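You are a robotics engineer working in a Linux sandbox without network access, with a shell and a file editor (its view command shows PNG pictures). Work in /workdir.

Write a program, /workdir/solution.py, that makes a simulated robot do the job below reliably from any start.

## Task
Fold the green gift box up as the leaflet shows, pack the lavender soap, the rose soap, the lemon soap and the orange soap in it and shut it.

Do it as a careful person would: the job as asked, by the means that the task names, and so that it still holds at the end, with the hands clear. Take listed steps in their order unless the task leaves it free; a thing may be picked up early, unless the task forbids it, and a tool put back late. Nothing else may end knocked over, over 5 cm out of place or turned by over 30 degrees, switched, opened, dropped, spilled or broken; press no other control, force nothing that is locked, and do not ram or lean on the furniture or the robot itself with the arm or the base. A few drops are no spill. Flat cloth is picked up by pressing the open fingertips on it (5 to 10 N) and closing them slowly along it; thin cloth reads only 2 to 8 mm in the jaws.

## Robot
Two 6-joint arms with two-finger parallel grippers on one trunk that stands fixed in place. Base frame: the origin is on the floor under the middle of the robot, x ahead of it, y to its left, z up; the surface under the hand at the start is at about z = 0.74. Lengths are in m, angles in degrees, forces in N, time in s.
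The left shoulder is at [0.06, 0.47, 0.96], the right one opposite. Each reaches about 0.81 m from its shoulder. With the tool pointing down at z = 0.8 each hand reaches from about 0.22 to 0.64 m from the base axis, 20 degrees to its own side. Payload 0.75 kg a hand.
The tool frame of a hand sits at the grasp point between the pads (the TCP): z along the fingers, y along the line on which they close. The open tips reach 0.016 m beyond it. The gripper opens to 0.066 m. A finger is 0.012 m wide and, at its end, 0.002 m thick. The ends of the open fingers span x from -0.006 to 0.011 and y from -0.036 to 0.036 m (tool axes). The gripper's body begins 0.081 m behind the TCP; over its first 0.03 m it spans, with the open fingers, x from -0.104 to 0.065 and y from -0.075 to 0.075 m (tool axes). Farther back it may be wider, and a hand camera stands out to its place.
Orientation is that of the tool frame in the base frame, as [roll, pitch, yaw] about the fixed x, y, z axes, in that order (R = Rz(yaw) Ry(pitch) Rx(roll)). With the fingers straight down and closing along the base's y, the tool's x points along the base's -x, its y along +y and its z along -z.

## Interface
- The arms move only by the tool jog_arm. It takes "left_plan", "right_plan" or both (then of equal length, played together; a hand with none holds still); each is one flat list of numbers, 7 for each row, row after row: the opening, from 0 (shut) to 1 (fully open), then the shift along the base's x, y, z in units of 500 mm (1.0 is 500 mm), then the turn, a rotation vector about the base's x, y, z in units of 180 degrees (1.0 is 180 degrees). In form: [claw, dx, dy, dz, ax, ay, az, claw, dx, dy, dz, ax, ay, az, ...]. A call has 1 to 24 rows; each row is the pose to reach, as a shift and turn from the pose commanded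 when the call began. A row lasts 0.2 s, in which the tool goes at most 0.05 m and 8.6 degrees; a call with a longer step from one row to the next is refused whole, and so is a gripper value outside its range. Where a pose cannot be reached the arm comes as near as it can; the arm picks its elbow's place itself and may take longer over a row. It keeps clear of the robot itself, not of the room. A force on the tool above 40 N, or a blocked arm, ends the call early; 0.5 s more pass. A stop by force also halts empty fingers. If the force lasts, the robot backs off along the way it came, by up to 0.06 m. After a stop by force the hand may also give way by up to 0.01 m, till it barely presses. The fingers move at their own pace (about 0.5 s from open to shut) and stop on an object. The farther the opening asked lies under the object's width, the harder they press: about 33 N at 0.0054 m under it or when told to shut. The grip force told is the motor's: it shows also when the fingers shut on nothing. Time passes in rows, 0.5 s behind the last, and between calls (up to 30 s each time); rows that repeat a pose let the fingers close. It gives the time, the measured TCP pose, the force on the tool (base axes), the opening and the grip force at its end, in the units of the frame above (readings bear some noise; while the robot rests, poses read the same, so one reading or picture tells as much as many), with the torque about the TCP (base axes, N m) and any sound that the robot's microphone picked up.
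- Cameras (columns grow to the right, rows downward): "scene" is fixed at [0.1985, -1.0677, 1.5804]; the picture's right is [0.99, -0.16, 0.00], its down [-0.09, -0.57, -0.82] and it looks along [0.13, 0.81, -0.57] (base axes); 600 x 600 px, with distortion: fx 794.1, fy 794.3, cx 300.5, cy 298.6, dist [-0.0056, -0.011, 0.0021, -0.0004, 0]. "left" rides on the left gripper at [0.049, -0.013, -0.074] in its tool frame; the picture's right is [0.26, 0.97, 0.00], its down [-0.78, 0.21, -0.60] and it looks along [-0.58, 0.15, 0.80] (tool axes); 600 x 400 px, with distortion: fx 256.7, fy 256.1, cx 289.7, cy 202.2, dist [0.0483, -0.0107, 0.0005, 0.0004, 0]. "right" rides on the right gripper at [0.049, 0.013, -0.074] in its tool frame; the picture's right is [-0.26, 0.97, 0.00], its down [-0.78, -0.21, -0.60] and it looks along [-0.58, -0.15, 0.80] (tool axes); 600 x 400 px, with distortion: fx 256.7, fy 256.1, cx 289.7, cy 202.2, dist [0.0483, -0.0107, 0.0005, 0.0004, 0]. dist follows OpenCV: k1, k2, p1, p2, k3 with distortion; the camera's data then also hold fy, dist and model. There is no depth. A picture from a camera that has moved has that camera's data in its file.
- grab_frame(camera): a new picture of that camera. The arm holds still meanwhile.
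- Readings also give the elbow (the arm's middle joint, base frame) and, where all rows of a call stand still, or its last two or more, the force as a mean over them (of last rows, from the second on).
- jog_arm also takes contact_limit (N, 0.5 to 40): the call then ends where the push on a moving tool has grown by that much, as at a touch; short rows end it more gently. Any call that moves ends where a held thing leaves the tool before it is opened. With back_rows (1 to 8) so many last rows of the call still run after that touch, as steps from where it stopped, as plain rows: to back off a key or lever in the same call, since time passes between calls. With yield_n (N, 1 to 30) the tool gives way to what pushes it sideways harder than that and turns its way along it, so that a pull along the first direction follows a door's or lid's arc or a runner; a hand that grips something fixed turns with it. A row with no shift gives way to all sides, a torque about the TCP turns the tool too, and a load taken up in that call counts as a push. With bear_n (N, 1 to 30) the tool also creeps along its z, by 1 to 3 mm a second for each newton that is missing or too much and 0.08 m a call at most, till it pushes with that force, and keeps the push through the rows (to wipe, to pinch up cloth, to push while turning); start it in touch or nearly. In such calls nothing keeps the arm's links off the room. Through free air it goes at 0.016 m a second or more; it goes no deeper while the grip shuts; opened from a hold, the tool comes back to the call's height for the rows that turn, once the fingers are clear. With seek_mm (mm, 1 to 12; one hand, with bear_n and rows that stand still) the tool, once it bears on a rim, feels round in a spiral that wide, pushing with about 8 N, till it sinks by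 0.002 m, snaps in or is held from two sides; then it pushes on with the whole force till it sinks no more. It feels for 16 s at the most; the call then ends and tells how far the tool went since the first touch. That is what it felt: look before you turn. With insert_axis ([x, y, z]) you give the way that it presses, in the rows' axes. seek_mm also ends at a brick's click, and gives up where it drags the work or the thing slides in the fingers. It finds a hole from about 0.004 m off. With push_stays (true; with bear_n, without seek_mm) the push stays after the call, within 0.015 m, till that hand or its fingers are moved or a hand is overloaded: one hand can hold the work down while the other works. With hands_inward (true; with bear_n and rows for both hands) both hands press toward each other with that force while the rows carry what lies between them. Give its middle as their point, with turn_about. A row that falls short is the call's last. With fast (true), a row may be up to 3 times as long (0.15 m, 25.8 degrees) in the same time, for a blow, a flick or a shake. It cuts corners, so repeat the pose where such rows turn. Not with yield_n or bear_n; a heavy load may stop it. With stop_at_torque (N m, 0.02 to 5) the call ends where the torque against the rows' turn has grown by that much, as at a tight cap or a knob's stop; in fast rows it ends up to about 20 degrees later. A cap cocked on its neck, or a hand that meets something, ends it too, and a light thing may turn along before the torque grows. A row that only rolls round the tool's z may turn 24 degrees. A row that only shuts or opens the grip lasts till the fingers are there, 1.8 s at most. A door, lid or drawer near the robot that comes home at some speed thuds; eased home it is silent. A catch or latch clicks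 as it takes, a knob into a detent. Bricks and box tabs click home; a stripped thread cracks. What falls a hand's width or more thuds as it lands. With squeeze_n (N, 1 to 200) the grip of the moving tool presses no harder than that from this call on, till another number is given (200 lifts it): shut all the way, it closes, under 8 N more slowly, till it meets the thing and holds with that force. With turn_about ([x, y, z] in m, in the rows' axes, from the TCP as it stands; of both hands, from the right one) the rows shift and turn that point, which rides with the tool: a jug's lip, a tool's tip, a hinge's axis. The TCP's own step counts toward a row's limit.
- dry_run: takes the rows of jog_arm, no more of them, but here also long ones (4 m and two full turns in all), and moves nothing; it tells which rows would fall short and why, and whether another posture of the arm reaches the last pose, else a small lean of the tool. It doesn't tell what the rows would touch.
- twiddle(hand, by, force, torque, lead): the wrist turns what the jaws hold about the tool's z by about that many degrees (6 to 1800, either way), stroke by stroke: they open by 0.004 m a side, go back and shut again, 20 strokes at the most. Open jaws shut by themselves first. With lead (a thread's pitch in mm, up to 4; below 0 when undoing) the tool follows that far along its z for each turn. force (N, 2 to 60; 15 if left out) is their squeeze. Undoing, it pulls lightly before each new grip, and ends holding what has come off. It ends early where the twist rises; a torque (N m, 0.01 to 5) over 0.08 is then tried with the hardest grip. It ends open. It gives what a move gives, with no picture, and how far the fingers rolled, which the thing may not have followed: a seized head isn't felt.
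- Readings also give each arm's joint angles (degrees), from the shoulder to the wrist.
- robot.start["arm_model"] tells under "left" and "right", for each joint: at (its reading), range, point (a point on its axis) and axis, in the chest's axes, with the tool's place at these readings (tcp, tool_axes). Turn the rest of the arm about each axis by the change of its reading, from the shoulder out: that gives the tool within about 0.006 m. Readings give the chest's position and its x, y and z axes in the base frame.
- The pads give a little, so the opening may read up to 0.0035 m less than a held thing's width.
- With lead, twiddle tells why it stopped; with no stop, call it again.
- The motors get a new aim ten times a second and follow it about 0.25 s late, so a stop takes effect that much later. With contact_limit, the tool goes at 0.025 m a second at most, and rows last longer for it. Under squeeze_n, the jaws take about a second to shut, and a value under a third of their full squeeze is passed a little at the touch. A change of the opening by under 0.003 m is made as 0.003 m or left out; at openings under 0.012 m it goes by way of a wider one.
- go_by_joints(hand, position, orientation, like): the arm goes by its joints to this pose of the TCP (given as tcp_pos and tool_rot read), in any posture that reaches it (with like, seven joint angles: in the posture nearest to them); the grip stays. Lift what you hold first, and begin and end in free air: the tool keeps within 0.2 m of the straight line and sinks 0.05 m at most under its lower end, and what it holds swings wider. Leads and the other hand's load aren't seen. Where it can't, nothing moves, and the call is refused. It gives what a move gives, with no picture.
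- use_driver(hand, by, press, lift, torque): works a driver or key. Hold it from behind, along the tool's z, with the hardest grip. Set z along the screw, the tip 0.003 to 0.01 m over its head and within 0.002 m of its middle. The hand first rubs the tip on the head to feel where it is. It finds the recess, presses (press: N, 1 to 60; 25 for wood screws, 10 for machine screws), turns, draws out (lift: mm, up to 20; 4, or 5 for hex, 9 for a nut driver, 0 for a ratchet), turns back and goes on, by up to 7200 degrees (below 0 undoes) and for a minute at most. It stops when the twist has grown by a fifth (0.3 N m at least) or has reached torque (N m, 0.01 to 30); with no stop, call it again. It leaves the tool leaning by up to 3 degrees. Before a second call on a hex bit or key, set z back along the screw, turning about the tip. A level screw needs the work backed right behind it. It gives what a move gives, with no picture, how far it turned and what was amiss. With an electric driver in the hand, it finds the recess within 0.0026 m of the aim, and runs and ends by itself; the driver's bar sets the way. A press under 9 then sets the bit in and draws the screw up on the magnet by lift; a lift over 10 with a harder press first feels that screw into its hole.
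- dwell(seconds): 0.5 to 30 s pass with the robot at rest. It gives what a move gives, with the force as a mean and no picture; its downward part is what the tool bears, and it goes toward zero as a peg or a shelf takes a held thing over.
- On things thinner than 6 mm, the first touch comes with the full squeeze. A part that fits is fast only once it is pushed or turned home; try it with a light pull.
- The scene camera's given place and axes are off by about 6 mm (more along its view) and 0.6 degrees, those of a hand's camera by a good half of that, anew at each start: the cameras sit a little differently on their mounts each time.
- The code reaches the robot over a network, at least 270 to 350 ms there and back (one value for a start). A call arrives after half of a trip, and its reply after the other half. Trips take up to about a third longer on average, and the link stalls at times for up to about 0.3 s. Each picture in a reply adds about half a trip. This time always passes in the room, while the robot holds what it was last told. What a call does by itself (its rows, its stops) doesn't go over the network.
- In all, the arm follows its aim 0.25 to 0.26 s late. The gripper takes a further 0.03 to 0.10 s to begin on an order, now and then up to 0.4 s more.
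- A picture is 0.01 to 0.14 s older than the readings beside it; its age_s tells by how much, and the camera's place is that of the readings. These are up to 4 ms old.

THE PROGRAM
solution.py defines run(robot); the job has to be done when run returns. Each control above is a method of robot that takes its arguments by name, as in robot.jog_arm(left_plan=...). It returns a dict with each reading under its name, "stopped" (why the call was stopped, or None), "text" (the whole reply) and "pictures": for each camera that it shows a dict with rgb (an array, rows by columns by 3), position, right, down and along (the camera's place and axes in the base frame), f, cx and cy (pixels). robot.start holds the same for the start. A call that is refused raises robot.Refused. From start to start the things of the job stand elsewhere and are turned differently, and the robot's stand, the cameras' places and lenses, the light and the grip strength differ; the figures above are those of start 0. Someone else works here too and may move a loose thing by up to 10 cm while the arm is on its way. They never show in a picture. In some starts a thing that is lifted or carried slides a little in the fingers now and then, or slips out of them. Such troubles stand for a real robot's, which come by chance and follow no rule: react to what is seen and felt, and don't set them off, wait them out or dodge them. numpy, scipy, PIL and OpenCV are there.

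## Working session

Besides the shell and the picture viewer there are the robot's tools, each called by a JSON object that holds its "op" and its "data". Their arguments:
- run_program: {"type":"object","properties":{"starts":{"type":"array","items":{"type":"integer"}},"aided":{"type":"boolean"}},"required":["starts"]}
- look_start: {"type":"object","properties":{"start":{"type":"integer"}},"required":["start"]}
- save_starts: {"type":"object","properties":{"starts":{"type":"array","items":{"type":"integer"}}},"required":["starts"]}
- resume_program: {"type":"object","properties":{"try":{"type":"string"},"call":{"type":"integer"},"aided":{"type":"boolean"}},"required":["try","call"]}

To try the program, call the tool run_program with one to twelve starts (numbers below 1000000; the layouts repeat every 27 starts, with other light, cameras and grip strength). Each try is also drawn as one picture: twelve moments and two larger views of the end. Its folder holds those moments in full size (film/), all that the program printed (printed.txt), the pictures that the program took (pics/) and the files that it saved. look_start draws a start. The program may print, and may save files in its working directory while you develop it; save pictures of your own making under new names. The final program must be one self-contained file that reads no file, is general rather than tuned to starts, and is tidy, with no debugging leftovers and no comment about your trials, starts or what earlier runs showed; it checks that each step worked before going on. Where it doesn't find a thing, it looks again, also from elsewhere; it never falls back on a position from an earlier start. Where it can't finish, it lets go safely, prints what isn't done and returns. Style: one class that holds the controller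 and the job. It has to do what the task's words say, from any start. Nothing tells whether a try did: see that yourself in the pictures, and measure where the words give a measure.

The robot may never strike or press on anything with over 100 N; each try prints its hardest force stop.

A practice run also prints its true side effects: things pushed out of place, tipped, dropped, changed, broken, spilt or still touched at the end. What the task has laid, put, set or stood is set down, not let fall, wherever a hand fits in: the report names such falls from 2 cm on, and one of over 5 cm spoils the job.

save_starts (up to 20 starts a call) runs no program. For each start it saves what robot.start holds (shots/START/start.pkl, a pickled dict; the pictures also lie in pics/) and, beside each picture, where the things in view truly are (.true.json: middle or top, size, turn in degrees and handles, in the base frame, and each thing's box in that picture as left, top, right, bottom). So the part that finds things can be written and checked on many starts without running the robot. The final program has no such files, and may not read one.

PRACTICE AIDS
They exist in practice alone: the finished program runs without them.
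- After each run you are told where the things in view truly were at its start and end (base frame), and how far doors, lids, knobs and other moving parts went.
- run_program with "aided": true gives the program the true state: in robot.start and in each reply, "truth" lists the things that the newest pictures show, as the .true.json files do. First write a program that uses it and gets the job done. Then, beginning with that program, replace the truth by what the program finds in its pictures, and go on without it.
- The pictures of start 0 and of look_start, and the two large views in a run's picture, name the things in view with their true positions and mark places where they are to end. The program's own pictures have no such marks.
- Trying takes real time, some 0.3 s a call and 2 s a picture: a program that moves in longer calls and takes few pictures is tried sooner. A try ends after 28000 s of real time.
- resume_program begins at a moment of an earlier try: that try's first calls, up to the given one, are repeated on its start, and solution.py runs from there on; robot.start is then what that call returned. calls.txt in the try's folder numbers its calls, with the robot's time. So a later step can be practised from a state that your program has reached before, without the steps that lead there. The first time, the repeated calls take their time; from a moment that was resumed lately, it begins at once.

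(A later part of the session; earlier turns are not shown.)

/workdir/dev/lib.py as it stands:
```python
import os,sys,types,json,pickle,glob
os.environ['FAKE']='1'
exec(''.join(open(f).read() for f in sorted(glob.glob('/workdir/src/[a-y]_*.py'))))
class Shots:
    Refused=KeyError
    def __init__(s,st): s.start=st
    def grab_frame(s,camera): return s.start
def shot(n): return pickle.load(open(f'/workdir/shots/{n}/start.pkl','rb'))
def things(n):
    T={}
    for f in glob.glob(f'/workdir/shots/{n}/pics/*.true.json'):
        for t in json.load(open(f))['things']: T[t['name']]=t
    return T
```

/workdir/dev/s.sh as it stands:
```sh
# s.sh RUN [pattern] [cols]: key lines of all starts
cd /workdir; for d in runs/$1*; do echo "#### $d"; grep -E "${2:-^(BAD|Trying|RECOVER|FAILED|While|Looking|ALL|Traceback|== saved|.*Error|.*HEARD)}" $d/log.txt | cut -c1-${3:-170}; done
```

```bash
cd /workdir; sh dev/s.sh 061 '^(BAD|Trying|RECOVER|FAILED|While|ALL|Traceback|.*Error|.*HEARD|   STOP|   home|   learn)' 150; for s in 3 14 24 9 26 17; do echo "#### $s"; awk '/^== 7 /{f=1} /^== saved 8/{f=0} f' runs/061_start$s/log.txt | grep -v "LOOK\|STOP\|home" | awk '/over/{f=1} f' | cut -c1-100; done
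```

```text
#### runs/061_start14
   STOP row 7 (right hand): the held thing left the tool; the commanded  F ['0,-1,2', '5,7,3']
   STOP row 1 (right hand): the held thing left the tool; the commanded  F ['1,-1,1', '6,8,1']
Trying to fold the inner wall down: the inner wall is not down
RECOVER t 634.1 1201:tuck_front|1162:roll_front
   home 0,3,-1 [-0.3, -0.1, 0.4, 0.3, -0.0, -0.3] 0,-2,-2 [-0.1, 0.1, 0.2, -0.1, 0.2, -0.4]
      HEARD jog_arm {'heard': 'click, click'}
   home -1,1,2 [-0.1, -0.5, 0.1, 0.2, 0.1, -0.2] 0,0,0 [-0.1, -0.2, 0.3, 0.1, -0.4, -0.1]
BAD 75 lr 361,-29,8 err 5,4,0 mis .06/.06/.48/.41 bw=85/88 l=92/95 lf=88/85 lbe=84/89 llw=93/94 rbe=85/90 rlw=101/100 
ALL DONE
#### runs/061_start17
   STOP row 2 (right hand): the held thing left the tool; the commanded  F ['-1,1,2', '-4,-4,0']
   STOP row 1 (right hand): the held thing left the tool; the commanded  F ['0,-1,3', '-1,-2,0']
      HEARD jog_arm {'heard': 'click, click'}
   home -1,4,-5 [-0.4, -0.1, 1.1, -0.1, -0.4, 0.1] -1,2,-3 [0.4, 0.2, 0.3, -0.2, -0.5, 0.4]
ALL DONE
#### runs/061_start24
   STOP row 2 (right hand): the force on the tool passed its limit at 40 F ['2,-1,0', '2,1,2']
Trying to fold the front wall up: stopped in row 2 (right hand): the force on the tool passed its limit at 40 N (the readings are from after the stop)
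RECOVER t 514.0 1110:raise_front|279:go|275:move|321:play
   home -2,4,-1 [0.0, -0.5, 0.7, -0.9, -0.1, 0.5] -2,-1,-2 [0.0, -0.1, 0.4, -0.2, -0.1, -0.1]
   STOP row 7 (right hand): the held thing left the tool; the commanded  F ['-1,1,3', '-4,-4,0']
   STOP row 2 (right hand): the held thing left the tool; the commanded  F ['-1,1,2', '-2,-2,0']
   STOP row 1 (right hand): the held thing left the tool; the commanded  F ['-1,2,3', '-5,-4,0']
      HEARD jog_arm {'heard': 'click, click'}
   home -2,3,-4 [-0.1, -0.1, 1.0, -0.1, -0.3, 0.3] 0,-3,-2 [0.0, -0.5, 1.1, -0.7, -0.8, 0.2]
ALL DONE
#### runs/061_start26
   STOP row 10 (right hand): the force on the tool passed its limit at 4 F ['-3,3,0', '2,2,7']
Trying to fold the right side up: stopped in row 10 (right hand): the force on the tool passed its limit at 44 N (the readings are from after the stop
RECOVER t 164.1 1051:fold_side|1013:fold_over|795:bring|738:slide_toward
   home 2,1,1 [-0.3, -0.1, -0.1, -0.0, -0.1, 0.1] -3,0,-4 [0.2, 0.0, 0.7, 0.1, -0.4, 0.0]
BAD 5 lr 289,32,-25 err -28,-4,-19 mis .25/.26/.20/.20 rs=8/0 
   STOP row 2 (left hand): the force on the tool passed its limit at 42  F ['1,-1,0', '5,2,-1']
Trying to fold the front wall up: stopped in row 2 (left hand): the force on the tool passed its limit at 42 N (the readings are from after the stop);
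RECOVER t 568.3 1110:raise_front|279:go|275:move|321:play
   home -1,1,-1 [0.1, -0.0, 0.1, -0.8, -0.1, 0.7] -2,-3,-2 [-0.3, 0.1, 0.3, -0.3, 0.6, -0.0]
   STOP row 2 (left hand): the force on the tool passed its limit at 43  F ['0,1,2', '0,-1,2']
Trying to fold the front wall up: stopped in row 2 (left hand): the force on the tool passed its limit at 43 N (the readings are from after the stop);
RECOVER t 639.7 1110:raise_front|279:go|275:move|321:play
   home -1,1,-2 [0.0, 0.1, 0.1, -0.4, 0.0, 0.2] -1,0,-3 [0.1, 0.4, -0.0, -0.1, 0.1, 0.3]
   STOP row 2 (right hand): the held thing left the tool; the commanded  F ['-1,0,4', '-6,-6,0']
   STOP row 1 (right hand): the held thing left the tool; the commanded  F ['-1,0,4', '-8,-9,0']
   STOP row 1 (right hand): the held thing left the tool; the commanded  F ['0,0,2', '-6,-5,0']
Trying to fold the inner wall down: the tabs do not click
RECOVER t 837.1 1202:tuck_front|1188:seat_tabs
   home -3,3,-1 [0.2, -0.6, 1.1, 0.0, -0.2, 0.9] -1,-1,-2 [-0.0, -0.3, 0.9, -0.1, -0.4, 0.1]
      HEARD jog_arm {'heard': 'click, click'}
   home 0,0,-2 [0.1, 0.0, 0.4, -0.1, -0.5, 0.3] 0,0,1 [0.0, -0.0, -0.1, 0.0, -0.0, -0.0]
Trying to fold the left lid wing: the left lid wing does not come off the table
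RECOVER t 1232.0 1243:fold_on_lid|1019:fold_over|1002:pry
   home 2,1,4 [-0.2, -0.3, -0.3, -0.1, 0.1, -0.0] -2,1,0 [0.2, 0.0, -0.0, 0.3, 0.1, -0.2]
Trying to fold the left lid wing: the left lid wing does not come off the table
RECOVER t 1307.0 1243:fold_on_lid|1019:fold_over|1002:pry
   home 2,0,3 [-0.1, -0.0, -0.4, 0.1, 0.1, 0.1] -3,1,0 [0.1, -0.2, 0.3, 0.7, -0.3, -0.7]
ALL DONE
#### runs/061_start3
   STOP row 2 (left hand): the force on the tool passed its limit at 46  F ['0,2,5', '1,0,1']
Trying to fold the front wall up: stopped in row 2 (left hand): the force on the tool passed its limit at 46 N (the readings are from after the stop);
RECOVER t 532.2 1110:raise_front|279:go|275:move|321:play
   home -1,1,0 [-0.0, -0.2, 0.5, 0.2, -0.2, -0.0] -3,-2,-2 [-0.3, -0.1, 0.5, -0.1, 0.6, -0.4]
   STOP row 2 (left hand): the force on the tool passed its limit at 40  F ['-2,5,21', '6,4,1']
Trying to fold the front wall up: stopped in row 2 (left hand): the force on the tool passed its limit at 40 N (the readings are from after the stop);
RECOVER t 606.1 1110:raise_front|279:go|275:move|321:play
   home -1,1,1 [-0.1, -0.4, 0.4, 0.3, -0.0, 0.6] -2,-4,-1 [-0.4, -0.4, 0.8, -0.1, 0.1, -0.2]
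   STOP row 7 (right hand): the held thing left the tool; the commanded  F ['-2,0,3', '-4,-5,1']
   STOP row 1 (right hand): the held thing left the tool; the commanded  F ['-1,1,3', '-4,-4,0']
      HEARD jog_arm {'heard': 'click, click'}
   home -2,2,-3 [0.1, -0.2, 0.8, -0.0, -0.3, 0.2] -2,-2,-4 [0.2, -0.3, 1.3, -0.4, -0.9, -0.0]
   STOP row 3 (right hand): the held thing left the tool; the commanded  F ['-1,0,0', '-8,-2,0']
Trying to pack the soaps: stopped in row 3 (right hand): the held thing left the tool; the commanded pose is now the measured one
RECOVER t 1361.3 955:pack_soaps|946:pack|894:pick_up|279:go
   home -1,-1,2 [0.2, -0.1, -0.4, -0.0, 0.5, 0.2] -3,0,-6 [0.0, -0.2, 1.6, 0.1, -0.7, 0.0]
ALL DONE
#### runs/061_start9
   STOP row 2 (left hand): the force on the tool passed its limit at 42  F ['0,2,4', '5,2,1']
Trying to fold the front wall up: stopped in row 2 (left hand): the force on the tool passed its limit at 42 N (the readings are from after the stop);
RECOVER t 562.5 1110:raise_front|279:go|275:move|321:play
   home 0,0,0 [0.0, 0.1, -0.1, -0.4, 0.2, 0.4] -4,-3,-3 [-0.3, -0.2, 1.0, 0.1, 0.2, -0.6]
   STOP row 2 (left hand): the force on the tool passed its limit at 45  F ['1,2,6', '2,0,2']
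Trying to fold the front wall up: stopped in row 2 (left hand): the force on the tool passed its limit at 45 N (the readings are from after the stop);
RECOVER t 638.2 1110:raise_front|279:go|275:move|321:play
   home 0,2,-1 [-0.3, 0.0, 0.2, 0.2, 0.2, -0.3] -3,-3,-4 [-0.2, -0.1, 0.9, 0.3, 0.1, -0.6]
   STOP row 1 (right hand): the held thing left the tool; the commanded  F ['-1,1,3', '-4,-5,0']
   STOP row 2 (right hand): the held thing left the tool; the commanded  F ['0,1,3', '-3,-4,0']
      HEARD jog_arm {'heard': 'click, click'}
   home -1,1,-3 [-0.1, 0.2, 0.4, 0.1, 0.0, 0.2] 0,0,-3 [0.3, -0.1, 0.7, -0.4, -0.9, 0.1]
Trying to fold the right lid wing: the right lid wing does not come off the table
RECOVER t 1132.5 1243:fold_on_lid|1019:fold_over|1002:pry
   home 2,0,3 [-0.2, -0.0, -0.4, 0.1, 0.3, -0.3] 0,1,0 [0.1, 0.0, -0.1, -0.2, -0.0, 0.2]
   STOP row 1 (left hand): the arm was blocked (hand on the other arm);  F ['1,-1,-1', '2,0,2']
Trying to fold the lid flap: stopped in row 1 (left hand): the arm was blocked (hand on the other arm); the commanded pose is now the measured one
RECOVER t 1426.2 1243:fold_on_lid|1019:fold_over|991:pry|279:go
   home 0,3,-2 [-0.2, 0.0, 0.3, -0.4, 0.2, 0.1] -1,-3,-3 [-0.0, -0.2, 0.9, -0.0, -0.5, -0.1]
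BAD 79 lr 365,-22,9 err 11,5,1 mis .48/.43/.14/.22 bw=57/51 l=48/55 lf=43/-1 lbe=84/90 llw=103/97 rbe=83/90 rlw=108/103 
BAD 80 lr 365,-22,9 err 11,5,1 mis .48/.43/.14/.33 bw=57/51 l=48/55 lf=43/-1 lbe=84/90 llw=103/97 rbe=83/90 rlw=107/103 
BAD 81 lr 366,-25,9 err 12,2,1 mis .19/.19/.11/.60 bw=50/51 l=55/55 lf=57/-1 lbe=84/90 llw=103/97 rbe=82/90 rlw=105/103 
BAD 83 lr 372,-28,9 err 11,6,1 mis .49/.50/.13/.31 bw=60/51 l=45/55 lf=43/-2 lbe=84/90 llw=103/97 rbe=83/90 rlw=110/103 
BAD 84 lr 371,-28,10 err 11,6,1 mis .49/.46/.13/.42 bw=60/51 l=45/55 lf=42/-2 lbe=84/90 llw=103/97 rbe=83/90 rlw=109/103 
BAD 85 lr 372,-32,10 err 11,2,1 mis .19/.19/.10/.58 bw=51/51 l=47/55 lf=53/-2 lbe=84/90 llw=98/97 rbe=82/90 rlw=105/103 
BAD 87 lr 377,-34,10 err 13,-12,1 mis .50/.50/.13/.38 bw=61/88 l=45/56 lf=42/-2 lbe=84/89 llw=97/97 rbe=84/90 rlw=109/103 
BAD 88 lr 376,-35,10 err 13,-12,1 mis .50/.50/.13/.38 bw=61/88 l=45/56 lf=42/-2 lbe=84/89 llw=97/97 rbe=84/90 rlw=109/103 
BAD 89 lr 376,-38,10 err 10,2,1 mis .18/.19/.09/.56 bw=51/51 l=48/56 lf=50/-2 lbe=84/89 llw=96/97 rbe=82/90 rlw=105/103 
BAD 90 lr 360,-31,-81 err -6,10,-89 mis .28/.27/.21/.46 bw=59/51 l=50/56 lf=41/-2 lbe=84/89 llw=97/97 rbe=80/90 rlw=105/103 
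BAD 91 lr 368,-24,-74 err 1,17,-83 mis .46/.42/.34/.73 bw=67/51 l=55/56 lf=52/-2 lbe=84/89 llw=97/97 rbe=82/90 rlw=106/103 
BAD 92 lr 367,-26,-79 err 0,15,-87 mis .39/.34/.34/.73 bw=67/51 l=54/56 lf=53/-2 lbe=84/89 llw=97/97 rbe=82/90 rlw=106/103 
Trying to shut the lid: the box is not to be seen
RECOVER t 1988.6 1286:shut|668:survey
   home 1,0,1 [0.1, -0.1, -0.0, -0.2, -0.2, 0.1] -1,0,0 [-0.0, -0.4, 0.8, 0.1, -0.4, -0.1]
BAD 93 lr 372,-22,-74 err 6,19,-83 mis .50/.46/.48/.70 bw=72/51 l=64/56 lf=66/-2 lbe=84/89 llw=97/97 rbe=82/90 rlw=105/103 
BAD 94 lr 376,-34,10 err 10,6,1 mis .50/.50/.13/.39 bw=61/51 l=45/56 lf=41/-2 lbe=84/89 llw=97/97 rbe=83/90 rlw=108/103 
BAD 95 lr 376,-39,10 err 10,2,1 mis .19/.19/.10/.57 bw=51/51 l=48/56 lf=48/-2 lbe=84/89 llw=98/97 rbe=82/90 rlw=105/103 
BAD 96 lr 361,-31,-81 err -5,10,-89 mis .28/.28/.21/.46 bw=57/51 l=55/56 lf=49/-2 lbe=84/89 llw=97/97 rbe=82/90 rlw=105/103 
BAD 97 lr 364,-24,-76 err -2,17,-85 mis .45/.41/.34/.73 bw=65/51 l=56/56 lf=56/-2 lbe=84/89 llw=97/97 rbe=82/90 rlw=106/103 
BAD 98 lr 367,-26,-80 err 1,15,-89 mis .37/.32/.33/.73 bw=82/51 l=75/56 lf=70/-2 lbe=84/89 llw=97/97 rbe=82/90 rlw=105/103 
Trying to shut the lid: the box is not to be seen
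RECOVER t 2037.3 668:survey
   home 0,0,0 [0.1, 0.1, -0.1, -0.2, -0.0, -0.0] 0,0,0 [-0.1, 0.1, -0.0, 0.2, 0.1, 0.1]
FAILED shut the lid
#### 3
   over L -59,-64,63 lag -2,4,-4 d -5,-2,0  
   pressed L -58,-65,53 lag -1,3,-2 d -4,-3,0  
   (15.6,0.1) L -58,-65,54 lag -1,2,-2 d -4,-3,0 iw=109 ls=88 rs=88 
   (9.5,15.3) L -58,-65,54 lag -1,3,-2 d -4,-3,-1  
   (15.6,0.1) L -58,-65,54 lag -1,3,-2 d -4,-3,-1  
   (9.5,18.5) L -58,-65,53 lag -1,2,-2 d -3,-4,-1  
   over L -59,-67,66 lag -2,0,-1 d -3,-3,-1 iw=107 wt=74 
   pressed L -59,-65,53 lag -2,1,-2 d -3,-3,-1  
      HEARD jog_arm {'heard': 'click, click'}
   (15.6,0.1) L -59,-65,52 lag -2,2,-3 d -3,-3,-1 iw=97 wt=82 
   leftit L -58,-63,50 lag -1,3,-5 d -3,-3,-1 iw=88 wt=92 
   leant R 60,-41,48 lag 1,0,1 d -3,-3,-1  
#### 14
   over L -59,-73,67 lag 0,1,-1 d -4,3,0  
   pressed L -60,-72,53 lag -1,1,-2 d -3,3,0  
   (15.8,0.1) L -59,-72,52 lag -1,2,-4 d -3,3,0 wt=91 iw=88 
   leftit L -59,-72,52 lag -1,2,-4 d -3,3,0 wt=94 iw=85 
   leant R 60,-47,48 lag 1,2,1 d -3,3,0  
#### 24
   over L -61,-67,61 lag -2,3,-6 d -3,0,0  
   pressed L -62,-68,54 lag -3,1,-2 d -3,-1,0 iw=106 wt=74 
      HEARD jog_arm {'heard': 'click, click'}
   (15.9,0.0) L -62,-68,52 lag -3,2,-3 d -3,-1,0 iw=92 wt=88 
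   leftit L -62,-67,51 lag -3,3,-4 d -3,-1,0 iw=86 wt=94 
   leant R 60,-45,48 lag 2,0,1 d -3,-1,0  
#### 9
   over L -58,-70,63 lag -1,3,-4 d -5,3,0  
      HEARD jog_arm {'heard': 'click, click'}
   pressed L -58,-72,55 lag -2,1,-1 d -5,3,-1 wt=80 iw=101 
   (15.9,0.1) L -58,-72,53 lag -2,2,-2 d -5,3,-1 wt=86 iw=94 
   leftit L -59,-72,52 lag -3,2,-3 d -5,3,-1 wt=94 iw=87 
   leant R 61,-46,47 lag 0,2,0 d -5,3,-1  
#### 26
   over L -68,-69,64 lag -1,2,-3 d 5,1,0  
   pressed L -69,-70,54 lag -2,0,-1 d 5,1,0  
   (16.6,1.2) L -70,-70,54 lag -3,1,-1 d 4,1,1 iw=109 
   (10.4,10.2) L -70,-70,54 lag -3,1,-1 d 4,1,1  
   (15.9,0.0) L -69,-69,54 lag -2,2,-1 d 4,1,1  
   (10.4,13.4) L -69,-70,54 lag -3,1,-1 d 4,1,0  
   over L -69,-69,67 lag -2,0,0 d 4,1,0  
   pressed L -69,-67,53 lag -2,1,-2 d 4,1,0  
   (15.9,0.1) L -69,-67,53 lag -2,2,-2 d 4,1,0  
   (10.4,11.8) L -69,-67,53 lag -2,2,-2 d 5,1,0  
   (15.9,0.1) L -69,-68,53 lag -2,2,-2 d 4,1,0  
   (10.4,12.4) L -68,-67,53 lag -2,2,-2 d 4,1,0 rs=88 
   over L -68,-74,66 lag -2,0,-1 d 4,1,0  
   pressed L -70,-73,55 lag -3,0,-1 d 4,1,0  
   (15.9,0.0) L -70,-73,55 lag -3,1,0 d 4,1,0  
   (10.4,12.1) L -69,-73,55 lag -3,1,0 d 4,1,0 ls=90 
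   (16.3,0.0) L -69,-73,55 lag -3,1,-1 d 4,1,0  
   (10.4,12.3) L -69,-73,55 lag -3,1,0 d 4,1,0  
Trying to fold the inner wall down: the tabs do not click
RECOVER t 837.1 1202:tuck_front|1188:seat_tabs
   closed L -6,26,31 lag 1,2,-4 d 7,0,1 rbe=82 ls=92 rs=92 iw=65 wt=45 fw=52 
   (42.5,0.8) R -37,43 lag 1,-3,-1 d 8,-1,1 rbe=84 iw=68 wt=47 fw=85 
   (42.5,0.8) R -37,33 lag 1,-2,1 d 8,-1,1 iw=75 wt=52 fw=87 
   (42.5,0.5) R -37,25 lag 1,-1,2 d 8,-1,1 iw=81 wt=55 
   (37.4,0.8) R -33,23 lag 2,-1,5 d 8,-1,1 iw=86 
   (28.1,1.8) R -25,19 lag 3,-2,5 d 9,0,1 rbe=86 iw=96 wt=58 fw=90 
   (22.6,0.7) R -20,18 lag 3,-1,5 d 9,1,2 iw=101 wt=62 
   (12.6,2.8) R -13,18 lag 4,-1,5 d 9,1,2 rbe=88 iw=111 wt=65 
   (8.5,19.2) R -10,18 lag 3,1,4 d 10,1,2 iw=114 
   (8.9,10.4) R 35,-74,19 lag 1,1,4 d 9,1,1  
   over L -68,-69,66 lag -1,3,-2 d 5,2,0  
   pressed L -69,-71,55 lag -2,1,0 d 5,2,0 iw=112 wt=68 
   (16.3,1.0) L -68,-70,54 lag -1,2,-1 d 6,1,0 ls=89 rs=88 iw=100 wt=71 
   (14.1,5.7) L -68,-70,54 lag -1,2,-1 d 6,1,-1  
   (17.0,0.0) L -68,-70,54 lag -1,2,-2 d 6,1,-1  
   (13.7,12.9) L -68,-70,54 lag -1,2,-1 d 6,0,-1  
   over L -68,-73,71 lag -1,-2,4 d 6,2,-1 iw=109 wt=69 
   pressed L -69,-70,54 lag -2,1,-2 d 6,2,-1 iw=107 wt=73 
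      HEARD jog_arm {'heard': 'click, click'}
   (15.9,0.1) L -69,-69,53 lag -2,1,-2 d 6,2,-1 iw=93 wt=86 
   leftit L -69,-69,52 lag -2,2,-3 d 6,2,-1 iw=88 wt=92 
   leant R 50,-46,47 lag 1,1,0 d 6,2,-1 iw=86 wt=94 
#### 17
   over L -68,-69,60 lag -1,2,-7 d 4,3,1  
   pressed L -69,-71,54 lag -2,0,-1 d 4,2,1 iw=102 wt=78 
      HEARD jog_arm {'heard': 'click, click'}
   (16.1,0.0) L -68,-71,54 lag -2,1,-2 d 4,2,1 iw=94 wt=86 
   leftit L -69,-70,52 lag -2,2,-3 d 4,2,1 iw=86 wt=94 
   leant R 51,-47,46 lag 0,2,-2 d 4,2,1  
```

```bash
cd /workdir; awk '/^== 12 /{f=1} /^== saved 13/{f=0} f' runs/061_start9/log.txt | cut -c1-130; awk '/^== 17 /{f=1} f' runs/061_start9/log.txt | cut -c1-130 | head -26
```

```text
== 12 fold the lid flap
LOOK 57 r 436,-179,7 err 9,5,0 mis .02 b=41/42 bw=42/42 lbe=88/88 llw=99/98 rbe=88/89 rlw=106/104 
   ('grip',8.4) R 10,-18,118 lag 1,0,2 d -9,-3,0 llw=98 
LOOK 58 lr 394,-141,8 err 9,4,0 mis .03/.03 b=42/43 bw=43/43 lbe=88/88 llw=99/98 rbe=88/88 rlw=106/104 
LOOK 59 l 395,-142,9 err 10,2,1 mis .02 b=42/43 bw=43/43 lbe=88/88 llw=99/98 rbe=88/88 rlw=104/104 
   preload L 34,1 lag 4,-6,2 d -13,-6,-2  
   4 L 30,8 lag 6,-6,5 d -15,-9,-3 bw=41 b=41 lf=10 
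   8 L 10,22 lag 3,-24,17 d -15,-13,-3 lf=0 
LOOK 60 l 393,-157,7 err 11,2,1 mis .02 b=42/41 bw=43/41 lbe=88/88 llw=99/98 rbe=88/88 rlw=105/104 
   preload L 35,0 lag 3,-5,0 d -13,-6,-2  
   4 L 26,9 lag 4,-9,6 d -16,-14,-3 lf=13 
   8 L 10,23 lag 2,-24,17 d -16,-15,-3 lf=0 
LOOK 61 l 389,-173,4 err 12,2,1 mis .02 b=43/40 bw=43/40 lbe=88/88 llw=99/98 rbe=88/88 rlw=106/104 
   preload L 37,-1 lag 6,-2,0 d -11,-4,-1  
   4 L 36,-1 lag 6,0,-4 d -11,-5,-1  
   8 L 37,-1 lag 7,0,-8 d -11,-5,-1  
   12 L 36,0 lag 6,0,-11 d -11,-5,-1  
   16 L 37,-1 lag 6,1,-16 d -11,-5,-1  
   19 L 40,-1 lag 0,4,-20 d -11,-5,-1  
   23 L 41,0 lag -1,4,-24 d -11,-5,-1  
   27 L 40,0 lag -2,4,-28 d -11,-5,-1  
   STOP row 1 (left hand): the arm was blocked (hand on the other arm);  F ['1,-1,-1', '2,0,2']
Trying to fold the lid flap: stopped in row 1 (left hand): the arm was blocked (hand on the other arm); the commanded pose is now 
RECOVER t 1426.2 1243:fold_on_lid|1019:fold_over|991:pry|279:go
   home 0,3,-2 [-0.2, 0.0, 0.3, -0.4, 0.2, 0.1] -1,-3,-3 [-0.0, -0.2, 0.9, -0.0, -0.5, -0.1]
LOOK 62 lr 388,-176,4 err 9,3,0 mis .07/.07/.04/.06/.03/.02 b=40/40 bw=41/40 lbe=87/88 llw=99/98 rbe=86/88 rlw=107/104 
LOOK 63 r 388,-174,4 err 9,6,0 mis .02 b=39/40 bw=39/40 lbe=87/88 llw=99/98 rbe=87/88 rlw=107/104 
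   ('grip',8.4) R 9,-23,112 lag 0,0,0 d -9,-2,0 iw=94 b=39 
LOOK 64 lr 395,-141,8 err 10,5,0 mis .03/.03 b=42/43 bw=43/44 lbe=87/88 llw=99/98 rbe=87/88 rlw=106/104 
LOOK 65 l 396,-143,9 err 11,2,1 mis .02 b=43/43 bw=43/43 lbe=87/88 llw=99/98 rbe=87/88 rlw=104/104 
   preload L 34,0 lag 4,-5,1 d -14,-6,-2 b=42 
   4 L 30,7 lag 4,-6,4 d -15,-9,-3 lf=10 
   8 L 24,15 lag 6,-11,8 d -15,-14,-3 lf=22 
   12 L 13,23 lag 3,-20,14 d -15,-14,-3 lf=6 
LOOK 66 l 394,-159,7 err 11,3,1 mis .02 b=42/41 bw=43/41 lf=6/6 lbe=87/88 llw=99/98 rbe=87/88 rlw=105/104 
   under L 38,-1 lag 2,9,0 d -12,-2,-1  
   up L 4,12 lag 3,8,-10 d -13,-9,-2 b=40 lf=55 
   arc L -6,15 lag 2,7,-9 d -13,-9,-2 lf=88 
LOOK 67 l 394,-166,6 err 12,3,1 mis .03/.02/.03 b=42/40 bw=42/40 lf=48/47 lbe=87/88 llw=99/98 rbe=87/88 rlw=105/104 
LOOK 68 lr 392,-164,5 err 10,4,1 mis .02 b=40/40 bw=41/40 lf=44/47 lbe=87/88 llw=99/98 rbe=87/88 rlw=107/104 
== 17 shut the lid
   (60,2,112,55) L 156,140 lag 0,0,0 d -10,-11,1  
   (80,4,100) L 99,147 lag 1,0,-1 d -11,0,0 bw=80 l=4 
   (88,4,42) L 81,93 lag 1,0,1 d -11,1,0 bw=88 
   (90,20,42) L 67,89 lag 1,2,-1 d -11,1,0 lbe=90 bw=91 l=17 
   (90,40,42) L 54,83 lag 2,2,-1 d -11,1,0 l=36 
   (90,52,42) L 48,78 lag 2,2,0 d -11,1,0 l=47 
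   (90,62,42) L 42,74 lag 2,1,1 d -11,1,0 l=57 
   (62,45) R -71,114 lag -1,0,2 d -11,-2,0 l=61 
   (69,50) R -78,93 lag 0,-1,2 d -11,-2,0 l=69 
   (70,80) R -71,82 lag 0,-2,2 d -11,0,0 bw=86 l=77 lf=55 
   (70,112) R -63,76 lag 1,-4,-1 d -10,0,0 lf=83 
   (76,110) R -64,69 lag 3,-2,7 d -10,1,0 lf=85 
   (80,105) R -64,65 lag 5,0,13 d -9,3,0 bw=90 wt=91 iw=88 l=73 lf=92 
   80 R -41,72 lag -1,1,0 d -9,2,-1 l=81 lf=50 
   85 R -44,63 lag 0,-1,1 d -9,2,-1 l=85 lf=42 
   88 R -43,59 lag 0,1,4 d -9,2,-1 l=87 lf=24 
   2 R -43,57 lag 0,1,1 d -9,2,0 lf=11 
   4 R -43,57 lag 0,1,1 d -9,2,-1 l=89 lf=5 
   6 R -43,56 lag 0,1,0 d -9,2,-1 lf=1 
   8 R -43,56 lag 0,1,0 d -9,2,-1  
   10 R -43,54 lag 0,1,-1 d -9,2,0 lf=-12 
BAD 79 lr 365,-22,9 err 11,5,1 mis .48/.43/.14/.22 bw=57/51 l=48/55 lf=43/-1 lbe=84/90 llw=103/97 rbe=83/90 rlw=108/103 
BAD 80 lr 365,-22,9 err 11,5,1 mis .48/.43/.14/.33 bw=57/51 l=48/55 lf=43/-1 lbe=84/90 llw=103/97 rbe=83/90 rlw=107/103 
   soaps lav 402,24,9(14,14,1) ros 324,-1,9(10,1,0) lem 407,-31,9(15,12,0) ora 334,-44,8(13,11,0)
BAD 81 lr 366,-25,9 err 12,2,1 mis .19/.19/.11/.60 bw=50/51 l=55/55 lf=57/-1 lbe=84/90 llw=103/97 rbe=82/90 rlw=105/103 
```

```bash
cd /workdir; sed -n 1110p runs/061_start3/solution.py; echo "## 26 left wing";  awk '/^== 11 /{f=1} /^== saved 12/{f=0} f' runs/061_start26/log.txt | cut -c1-62 | grep -v "^LOOK.* lr\|home\|RECOV" | head -62 | paste - - | column -t -s$'\t'; echo "## 9 right wing";  awk '/^== 10 /{f=1} /^== saved 11/{f=0} f' runs/061_start9/log.txt | cut -c1-62 | grep -v "^LOOK.* lr\|home\|RECOV" | head -56 | paste - - | column -t -s$'\t'
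```

```text
            self.go("right", pose(*step))
## 26 left wing
## 9 right wingbash: column: command not found
bash: column: command not found
```

```bash
cd /workdir; for s in 9 17; do echo "## $s"; awk '/^== 6 /{f=1} /^== saved 7/{f=0} f' runs/061_start$s/log.txt | cut -c1-110 | grep -v "^LOOK\|home\|RECOV\|Trying" | grep "^   (\|STOP\|creased\|preload" | head -28; done; for s in 3 24 26; do echo "## $s"; awk '/^== 6 /{f=1} /^== saved 7/{f=0} f' runs/061_start$s/log.txt | cut -c1-110 | grep -B2 STOP; done; for s in 3 14 24 9 26 17; do echo $s $(for k in 2 3 6 10 11 12; do awk "/^== $k /{f=1} /^== saved $((k+1))/{f=0} f" runs/061_start$s/log.txt | grep -c preload; done) $(awk '/^== 12 /{f=1} /^== saved 13/{f=0} f' runs/061_start$s/log.txt | grep -o "lf=[0-9/]*" | tail -3); done
```

```text
## 9
   preload R 66,2 lag 4,4,3 d -4,3,1 ls=83 lbe=89 
   (85,-1,49) R 91,2 lag 6,-6,3 d -5,10,0  
   (72,0,50) R 87,3 lag 11,-15,3 F 34,28 d -4,12,0  
   STOP row 2 (left hand): the force on the tool passed its limit at 42  F ['0,2,4', '5,2,1']
   preload R 65,1 lag 2,4,2 d -4,3,0  
   (85,-1,49) R 91,2 lag 7,-6,3 d -5,10,0  
   (72,0,50) R 89,2 lag 12,-17,2 F 34,29 d -4,11,1  
   STOP row 2 (left hand): the force on the tool passed its limit at 45  F ['1,2,6', '2,0,2']
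   preload R 65,1 lag 2,5,2 d -4,4,0  
   (85,-1,49) R 91,2 lag 7,-7,3 d -5,10,0  
   (72,0,50) R 87,2 lag 10,-15,2 F 33,27 d -5,12,0  
   (58,0,50) R 85,3 lag 19,-27,3 F 37,33 d -3,15,1  
   (42,2,50) R 83,3 lag 29,-42,1 F 39,36 d -1,16,2  
   (37,13,48) R 83,4 lag 28,-46,-9 F 37,27 d -1,17,2  
   (32,22,45) R 33,21 lag 1,-1,-1 d -1,17,2  
   (25,30,40) R 24,30 lag 0,0,0 d -1,17,2  
   (13,37,30) R 13,37 lag 0,0,0 d -1,17,2  
   (0,39,22) R 0,39 lag 0,-1,0 d -1,17,2  
   (-10,40,20) R -10,38 lag 0,0,-2 d -1,17,2  
   creased R -41,59 lag -1,0,-1 d -1,17,2  
   preload R 69,1 lag 1,1,1 d -4,0,0  
   (85,-1,49) R 95,2 lag 7,-11,3 d -4,9,0 fw=4 wt=-0 iw=0 
   (72,0,50) R 76,3 lag 5,-4,3 d -4,9,0 fw=7 
   (58,0,50) R 62,3 lag 5,-4,3 d -4,9,0 fw=11 
   (42,2,50) R 47,2 lag 4,-5,0 d -4,9,0 fw=14 wt=3 iw=3 
   (37,13,48) R 38,10 lag 0,-2,-3 d -4,9,0 fw=19 wt=6 iw=5 
   (32,22,45) R 35,19 lag 0,-3,-3 d -4,9,0 fw=25 
   (25,30,40) R 30,26 lag 1,-5,-5 d -4,9,0 fw=35 
## 17
   preload R 68,1 lag 4,2,2 d 5,2,1 lbe=90 ls=82 
   (85,-1,49) R 95,2 lag 8,-10,3 d 3,8,0 iw=-1 fw=-0 wt=3 
   (72,0,50) R 93,2 lag 10,-20,2 d 3,9,0  
   (58,0,50) R 64,2 lag 5,-7,2 d 3,9,0 iw=3 fw=6 wt=8 
   (42,2,50) R 46,2 lag 4,-4,0 d 3,9,0 iw=5 fw=11 wt=10 
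   (37,13,48) R 39,9 lag 2,-2,-4 d 3,9,0 fw=16 wt=13 
   (32,22,45) R 37,16 lag 1,-5,-6 d 3,9,0 fw=23 
   (25,30,40) R 31,25 lag 3,-5,-5 d 3,9,0 iw=1 fw=35 wt=7 
   (13,37,30) R 19,34 lag 3,-6,-3 d 3,9,0 fw=54 
   (0,39,22) R 7,38 lag 4,-7,-1 d 3,10,0 fw=69 
   (-10,40,20) R -3,40 lag 4,-7,0 d 3,10,0 fw=85 lfe=89 
   creased R -42,66 lag 3,1,6 d 3,10,0 ls=80 iw=13 fw=93 wt=54 lfe=105 rfe=109 
## 3
   (85,-1,49) R 91,3 lag 9,-7,4 d -4,8,1  
   (72,0,50) R 88,2 lag 12,-15,2 d -4,8,1  
   STOP row 2 (left hand): the force on the tool passed its limit at 46  F ['0,2,5', '1,0,1']
--
   (85,-1,49) R 92,3 lag 7,-7,3 d -3,6,0  
   (72,0,50) R 89,2 lag 11,-17,2 d -3,6,1  
   STOP row 2 (left hand): the force on the tool passed its limit at 40  F ['-2,5,21', '6,4,1']
## 24
   (85,-1,49) R 94,3 lag 10,-10,4 d -4,7,0  
   (72,0,50) R 92,3 lag 12,-20,2 F 31,40 d -3,8,1  
   STOP row 2 (right hand): the force on the tool passed its limit at 40 F ['2,-1,0', '2,1,2']
## 26
   (85,-1,49) R 95,2 lag 8,-10,3 d 4,8,1  
   (72,0,50) R 90,3 lag 13,-18,3 d 5,10,2  
   STOP row 2 (left hand): the force on the tool passed its limit at 42  F ['1,-1,0', '5,2,-1']
--
   (85,-1,49) R 96,2 lag 8,-11,3 d 3,8,0  
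   (72,0,50) R 91,3 lag 11,-19,2 d 4,9,0  
   STOP row 2 (left hand): the force on the tool passed its limit at 43  F ['0,1,2', '0,-1,2']
3 1 2 4 1 1 1 lf=122 lf=66/67 lf=65/67
14 1 1 1 1 1 3 lf=117 lf=64/64 lf=63/64
24 1 1 2 1 1 1 lf=120 lf=67/66 lf=64/66
9 1 1 4 4 1 4 lf=88 lf=48/47 lf=44/47
26 1 1 3 1 8 1 lf=108 lf=58/58 lf=57/58
17 1 1 1 1 1 1 lf=100 lf=54/54 lf=52/54
```

```bash
cd /workdir; for s in 9 17 14; do echo "## $s"; awk '/^== 6 /{f=1} /^== saved 7/{f=0} f' runs/061_start$s/log.txt | cut -c1-70 | awk '/preload/{n++} n==1||n==4' | grep -v "^LOOK\|home\|RECOV\|Trying\|^   (\|creased" | head -18; done;  echo "## 26 left wing";  awk '/^== 11 /{f=1} /^== saved 12/{f=0} f' runs/061_start26/log.txt | cut -c1-62 | grep -v "^LOOK\|home\|RECOV" | head -30; echo "## 9 right wing";  awk '/^== 10 /{f=1} /^== saved 11/{f=0} f' runs/061_start9/log.txt | cut -c1-62 | grep -v "^LOOK\|home\|RECOV" | head -24
```

```text
## 9
   preload R 66,2 lag 4,4,3 d -4,3,1 ls=83 lbe=89 
   9 R 58,14 lag 4,7,6 d -4,10,1 fw=4 wt=4 iw=3 
   17 R 56,22 lag 3,8,6 d -4,10,1 fw=6 wt=7 iw=6 
   26 R 55,28 lag 2,7,2 d -5,10,0  
   34 R 53,32 lag 0,5,-2 d -5,11,0 fw=9 wt=10 iw=9 
   43 R 42,37 lag -8,11,-6 d -5,10,0 fw=0 wt=-0 iw=-0 
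   52 R 39,43 lag -10,11,-9 d -5,10,0  
   60 R 36,48 lag -11,8,-12 d -5,10,0  
   STOP row 2 (left hand): the force on the tool passed its limit at 4
   preload R 69,1 lag 1,1,1 d -4,0,0  
   9 R 60,12 lag 2,6,4 d -4,8,0 fw=4 wt=4 iw=3 
   17 R 58,21 lag 1,6,4 d -4,8,0 wt=7 iw=7 
   26 R 56,27 lag 0,5,2 d -4,9,0 fw=7 wt=10 iw=9 
   34 R 54,32 lag -1,4,-2 d -4,9,0 fw=9 wt=12 
   43 R 49,36 lag -4,4,-7 d -4,9,0 fw=12 wt=13 iw=12 
   52 R 45,40 lag -8,4,-12 d -4,9,0 fw=16 
   60 R 41,47 lag -8,5,-14 d -4,8,0 fw=21 
## 17
   preload R 68,1 lag 4,2,2 d 5,2,1 lbe=90 ls=82 
   9 R 63,12 lag 3,4,4 d 4,7,1 iw=3 fw=4 wt=3 
   17 R 61,21 lag 2,4,4 d 4,7,1 iw=8 wt=8 
   26 R 59,26 lag 1,3,0 d 4,7,1  
   34 R 56,32 lag -1,1,-2 d 3,7,0 iw=11 fw=7 wt=12 
   43 R 55,36 lag -3,-1,-7 d 3,7,0  
   52 R 53,41 lag -3,-3,-11 d 3,7,0 iw=13 fw=11 wt=14 
   60 R 48,50 lag -4,-2,-11 d 2,7,0 fw=13 wt=19 
## 14
   preload R 68,2 lag 5,2,2 d -1,3,1 ls=80 lbe=88 
   9 R 65,11 lag 5,1,3 d -1,4,1 fw=3 wt=3 iw=2 
   17 R 64,21 lag 6,1,4 d -1,4,1 wt=8 iw=8 
   26 R 60,28 lag 4,2,2 d -2,5,1 wt=13 iw=12 
   34 R 57,33 lag 2,1,-1 d -3,5,1 wt=15 iw=14 
   43 R 54,38 lag 1,0,-5 d -3,5,0 wt=22 
   52 R 38,43 lag -9,10,-8 d -4,6,0 fw=0 wt=7 iw=-1 
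   60 R 32,45 lag -12,11,-16 d -4,5,0  
   69 R 30,55 lag -10,12,-13 d -4,5,0  
## 26 left wing
== 11 fold the left lid wing
   ('grip',8.5) R -3,-19,117 lag 2,0,-1 d 5,1,0 rlw=103 
   preload R 37,2 lag 2,2,2 d 5,2,0 wt=86 
   4 R 35,4 lag 1,4,1 d 5,3,-1 llw=6 
   8 R 34,9 lag 2,4,2 d 5,3,-1 llw=13 
   12 R 34,12 lag 2,3,0 d 5,3,-1 llw=17 
   16 R 33,14 lag 1,4,-1 d 5,3,-1 llw=20 
   19 R 32,17 lag 1,3,-2 d 5,3,-1 llw=26 
   23 R 12,22 lag 18,-8,-1 d 5,3,-1 llw=8 
   preload R 36,1 lag 3,2,2 d 4,0,-1  
   4 R 33,13 lag 4,5,10 d 2,1,-1 llw=27 
   8 R 13,22 lag 22,1,16 d 2,1,-1 llw=65 
   preload R 14,11 lag 25,-1,13 d -2,-7,0 llw=72 
   preload R 15,10 lag 24,-2,11 d -1,-10,0 llw=69 
Trying to fold the left lid wing: the left lid wing does not c
   preload R 15,8 lag 24,-3,10 d -2,-7,1 llw=72 
   preload R 13,9 lag 26,-3,11 d 0,-13,0  
   preload R 13,10 lag 26,-3,11 F 33,7 d -1,-15,0  
   preload R 13,10 lag 25,-3,11 d -2,-16,0  
Trying to fold the left lid wing: the left lid wing does not c
   under R 30,1 lag -1,3,2 d 6,1,0 llw=40 
   up R 2,18 lag -6,3,-3 d 6,1,0 llw=87 
   arc R -20,13 lag -5,5,3 d 6,1,0 llw=152 
## 9 right wing
== 10 fold the right lid wing
   ('grip',8.4) R 10,-25,116 lag 0,0,2 d -10,1,0 lbe=88 bw=41 
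   preload L 39,0 lag -1,3,0 d -9,1,0 bw=43 b=43 
   4 L 35,7 lag -2,4,3 d -11,1,0 rlw=9 
   8 L 34,5 lag -1,4,-2 d -11,2,1 rlw=7 
   12 L 32,4 lag -3,6,-7 d -11,2,1  
   16 L 31,9 lag -5,7,-5 d -11,2,1 rlw=14 
   19 L 31,10 lag -3,7,-8 d -11,2,1  
   23 L 30,11 lag -4,7,-11 d -11,2,1 rlw=18 
   27 L 3,20 lag -29,-5,-6 d -11,3,1 rlw=7 
   preload L 38,1 lag -1,2,1 d -9,2,0  
   4 L 34,11 lag -3,3,7 d -11,2,0 rlw=22 
   8 L 34,9 lag -2,3,2 d -11,2,0 rlw=19 
   12 L 34,11 lag -1,3,0 d -11,2,0 rlw=22 
   16 L 32,13 lag -1,3,-2 d -11,2,0 rlw=26 
   19 L 31,17 lag -2,3,-2 d -11,2,0 rlw=32 
   23 L 16,9 lag -14,4,-12 d -11,2,0 rlw=51 
   preload L 32,0 lag -8,2,1 d -9,4,-1 rlw=33 
   4 L 10,1 lag -25,-2,-2 d -4,4,-1 rlw=73 
   preload L 32,0 lag -7,1,1 d -9,5,-1 rlw=35 
   4 L 10,1 lag -25,-3,-1 d -3,5,-1 rlw=73 
Trying to fold the right lid wing: the right lid wing does not
   under L 28,0 lag 0,-1,1 d -9,0,0 rlw=38 
   up L 4,21 lag 8,3,-1 d -9,0,0 rlw=85 
```

```bash
cd /workdir; awk '/^== 17 /{f=1} f' runs/061_start9/log.txt | cut -c1-100 | awk '/60,2,112/{n++} n==2' | head -13; echo; for s in 17 26 24; do awk '/^== 17 /{f=1} f' runs/061_start$s/log.txt | cut -c1-100 | sed -n '8,20p' | grep -v soaps; echo; done; python3 dev/ov.py 061/14/75
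```

```text
   (60,2,112,55) L 156,141 lag 1,-1,0 d -12,0,-1 bw=51 l=55 lf=-1 
   (80,4,100) L 99,147 lag 0,0,-1 d -12,0,-1  
   (88,4,42) L 80,92 lag 1,0,1 d -12,0,-1 bw=57 l=60 
   (90,20,42) L 67,91 lag 1,1,1 d -11,0,-1 bw=65 
   (90,40,42) L 55,91 lag 8,3,6 d -5,-8,-2 bw=68 
   (90,52,42) L 44,86 lag 5,-1,7 d -7,-4,-1 bw=79 
   (90,62,42) L 37,83 lag 4,-3,9 d -7,-3,-1 bw=82 llw=102 
   (62,45) R -71,113 lag -1,1,1 d -6,-1,0 bw=85 llw=98 l=74 
   (69,50) R -77,92 lag -1,1,1 d -6,-1,0 l=80 
   (70,80) R -69,81 lag 0,0,1 d -6,-1,0 l=84 
   (70,112) R -59,78 lag 0,0,1 d -6,-1,0  
   (76,110) R -61,62 lag 0,0,0 d -6,-1,0 bw=88 l=89 
   (80,105) R -63,56 lag 0,1,3 d -6,-1,0 lf=-4 

   (90,62,42) L 42,72 lag 0,1,0 d 3,4,1 l=60 
   (62,45) R -70,114 lag 0,1,2 d 3,0,1  
   (69,50) R -78,94 lag 0,0,2 d 3,0,1 l=68 
   (70,80) R -72,80 lag 1,-2,0 d 3,1,1 l=73 lf=69 
   (70,112) R -64,77 lag 3,-5,1 d 4,1,1 bw=87 l=75 lf=93 
   (76,110) R -65,61 lag 3,-4,-2 d 4,0,2 l=82 
   (80,105) R -67,52 lag 1,-3,-1 d 4,0,2 l=85 
   80 R -42,71 lag 0,0,-1 d 5,-4,1  
   85 R -44,63 lag 1,0,1 d 4,-4,1 l=88 lf=90 
   88 R -42,58 lag 1,2,2 d 4,-4,1 l=90 
   2 R -43,53 lag 0,1,-3 d 4,-4,1 l=92 lf=87 
LOOK 60 lr 364,-33,9 err -1,-1,-1 mis .06/.06/.51/.42 bw=86/88 l=90/94 lf=70/86 lbe=84/89 llw=97/93 

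   (90,62,42) L 42,73 lag 2,1,1 d 5,1,0 l=59 
   (62,45) R -70,113 lag 0,1,2 d 4,-2,0 l=61 
   (69,50) R -76,95 lag 1,2,3 d 4,-2,0 l=67 
   (70,80) R -71,81 lag 1,0,1 d 4,-1,0 bw=87 l=75 lf=65 
   (70,112) R -60,78 lag 3,-3,1 d 5,-1,1 lf=93 
   (76,110) R -64,66 lag 4,-2,4 d 5,0,1 l=78 lf=90 
   (80,105) R -64,53 lag 2,-1,0 d 4,0,0 l=84 
   80 R -42,71 lag 0,0,-1 d 4,-2,0  
   85 R -44,62 lag 0,-1,0 d 4,-2,0 l=88 
   88 R -44,56 lag 1,0,1 d 5,-2,0 l=91 
   2 R -45,50 lag -1,-2,-5 d 5,-2,0 l=93 lf=86 
LOOK 82 lr 361,-33,8 err -5,1,0 mis .06/.06/.51/.45 bw=86/88 l=90/95 lf=70/85 lbe=84/90 llw=99/95 rb

   (90,62,42) L 42,71 lag 3,1,-1 d -4,1,0 l=61 
   (62,45) R -69,114 lag 0,3,2 d -5,-2,0  
   (69,50) R -76,94 lag 0,2,2 d -5,-2,0 l=68 
   (70,80) R -70,83 lag 1,0,2 d -4,-1,0 l=73 lf=72 
   (70,112) R -61,78 lag 2,-2,1 d -4,-1,1 bw=86 l=77 lf=94 
   (76,110) R -64,61 lag 2,-2,-2 d -4,0,1 l=82 
   (80,105) R -64,53 lag 1,-1,0 d -4,0,0 l=85 
   80 R -41,71 lag 1,0,-1 d -5,-8,0 lf=92 
   85 R -43,63 lag 2,1,1 d -5,-8,0 l=88 
   88 R -43,55 lag 1,1,-1 d -5,-8,0 bw=87 l=92 lf=88 
   2 R -44,52 lag 0,0,-3 d -5,-8,0  
LOOK 63 lr 362,-35,8 err 5,3,0 mis .06/.06/.46/.43 bw=85/88 l=92/95 lf=88/85 lbe=85/89 llw=93/94 rbe

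061/14/75 [ 5.2  3.7 -0.1] [0.06, 0.06, 0.48, 0.41] [-0.9 -0.5  0.8  1.1 -1.4  1.7 -2.  -0.2 -0.5  4.4  0.8  1.5] back wall=85/88 lid=92/95 lid flap=88/85 left back ear=84/89 left lid wing=93/94 right back ear=85/90 right lid wing=101/100
```

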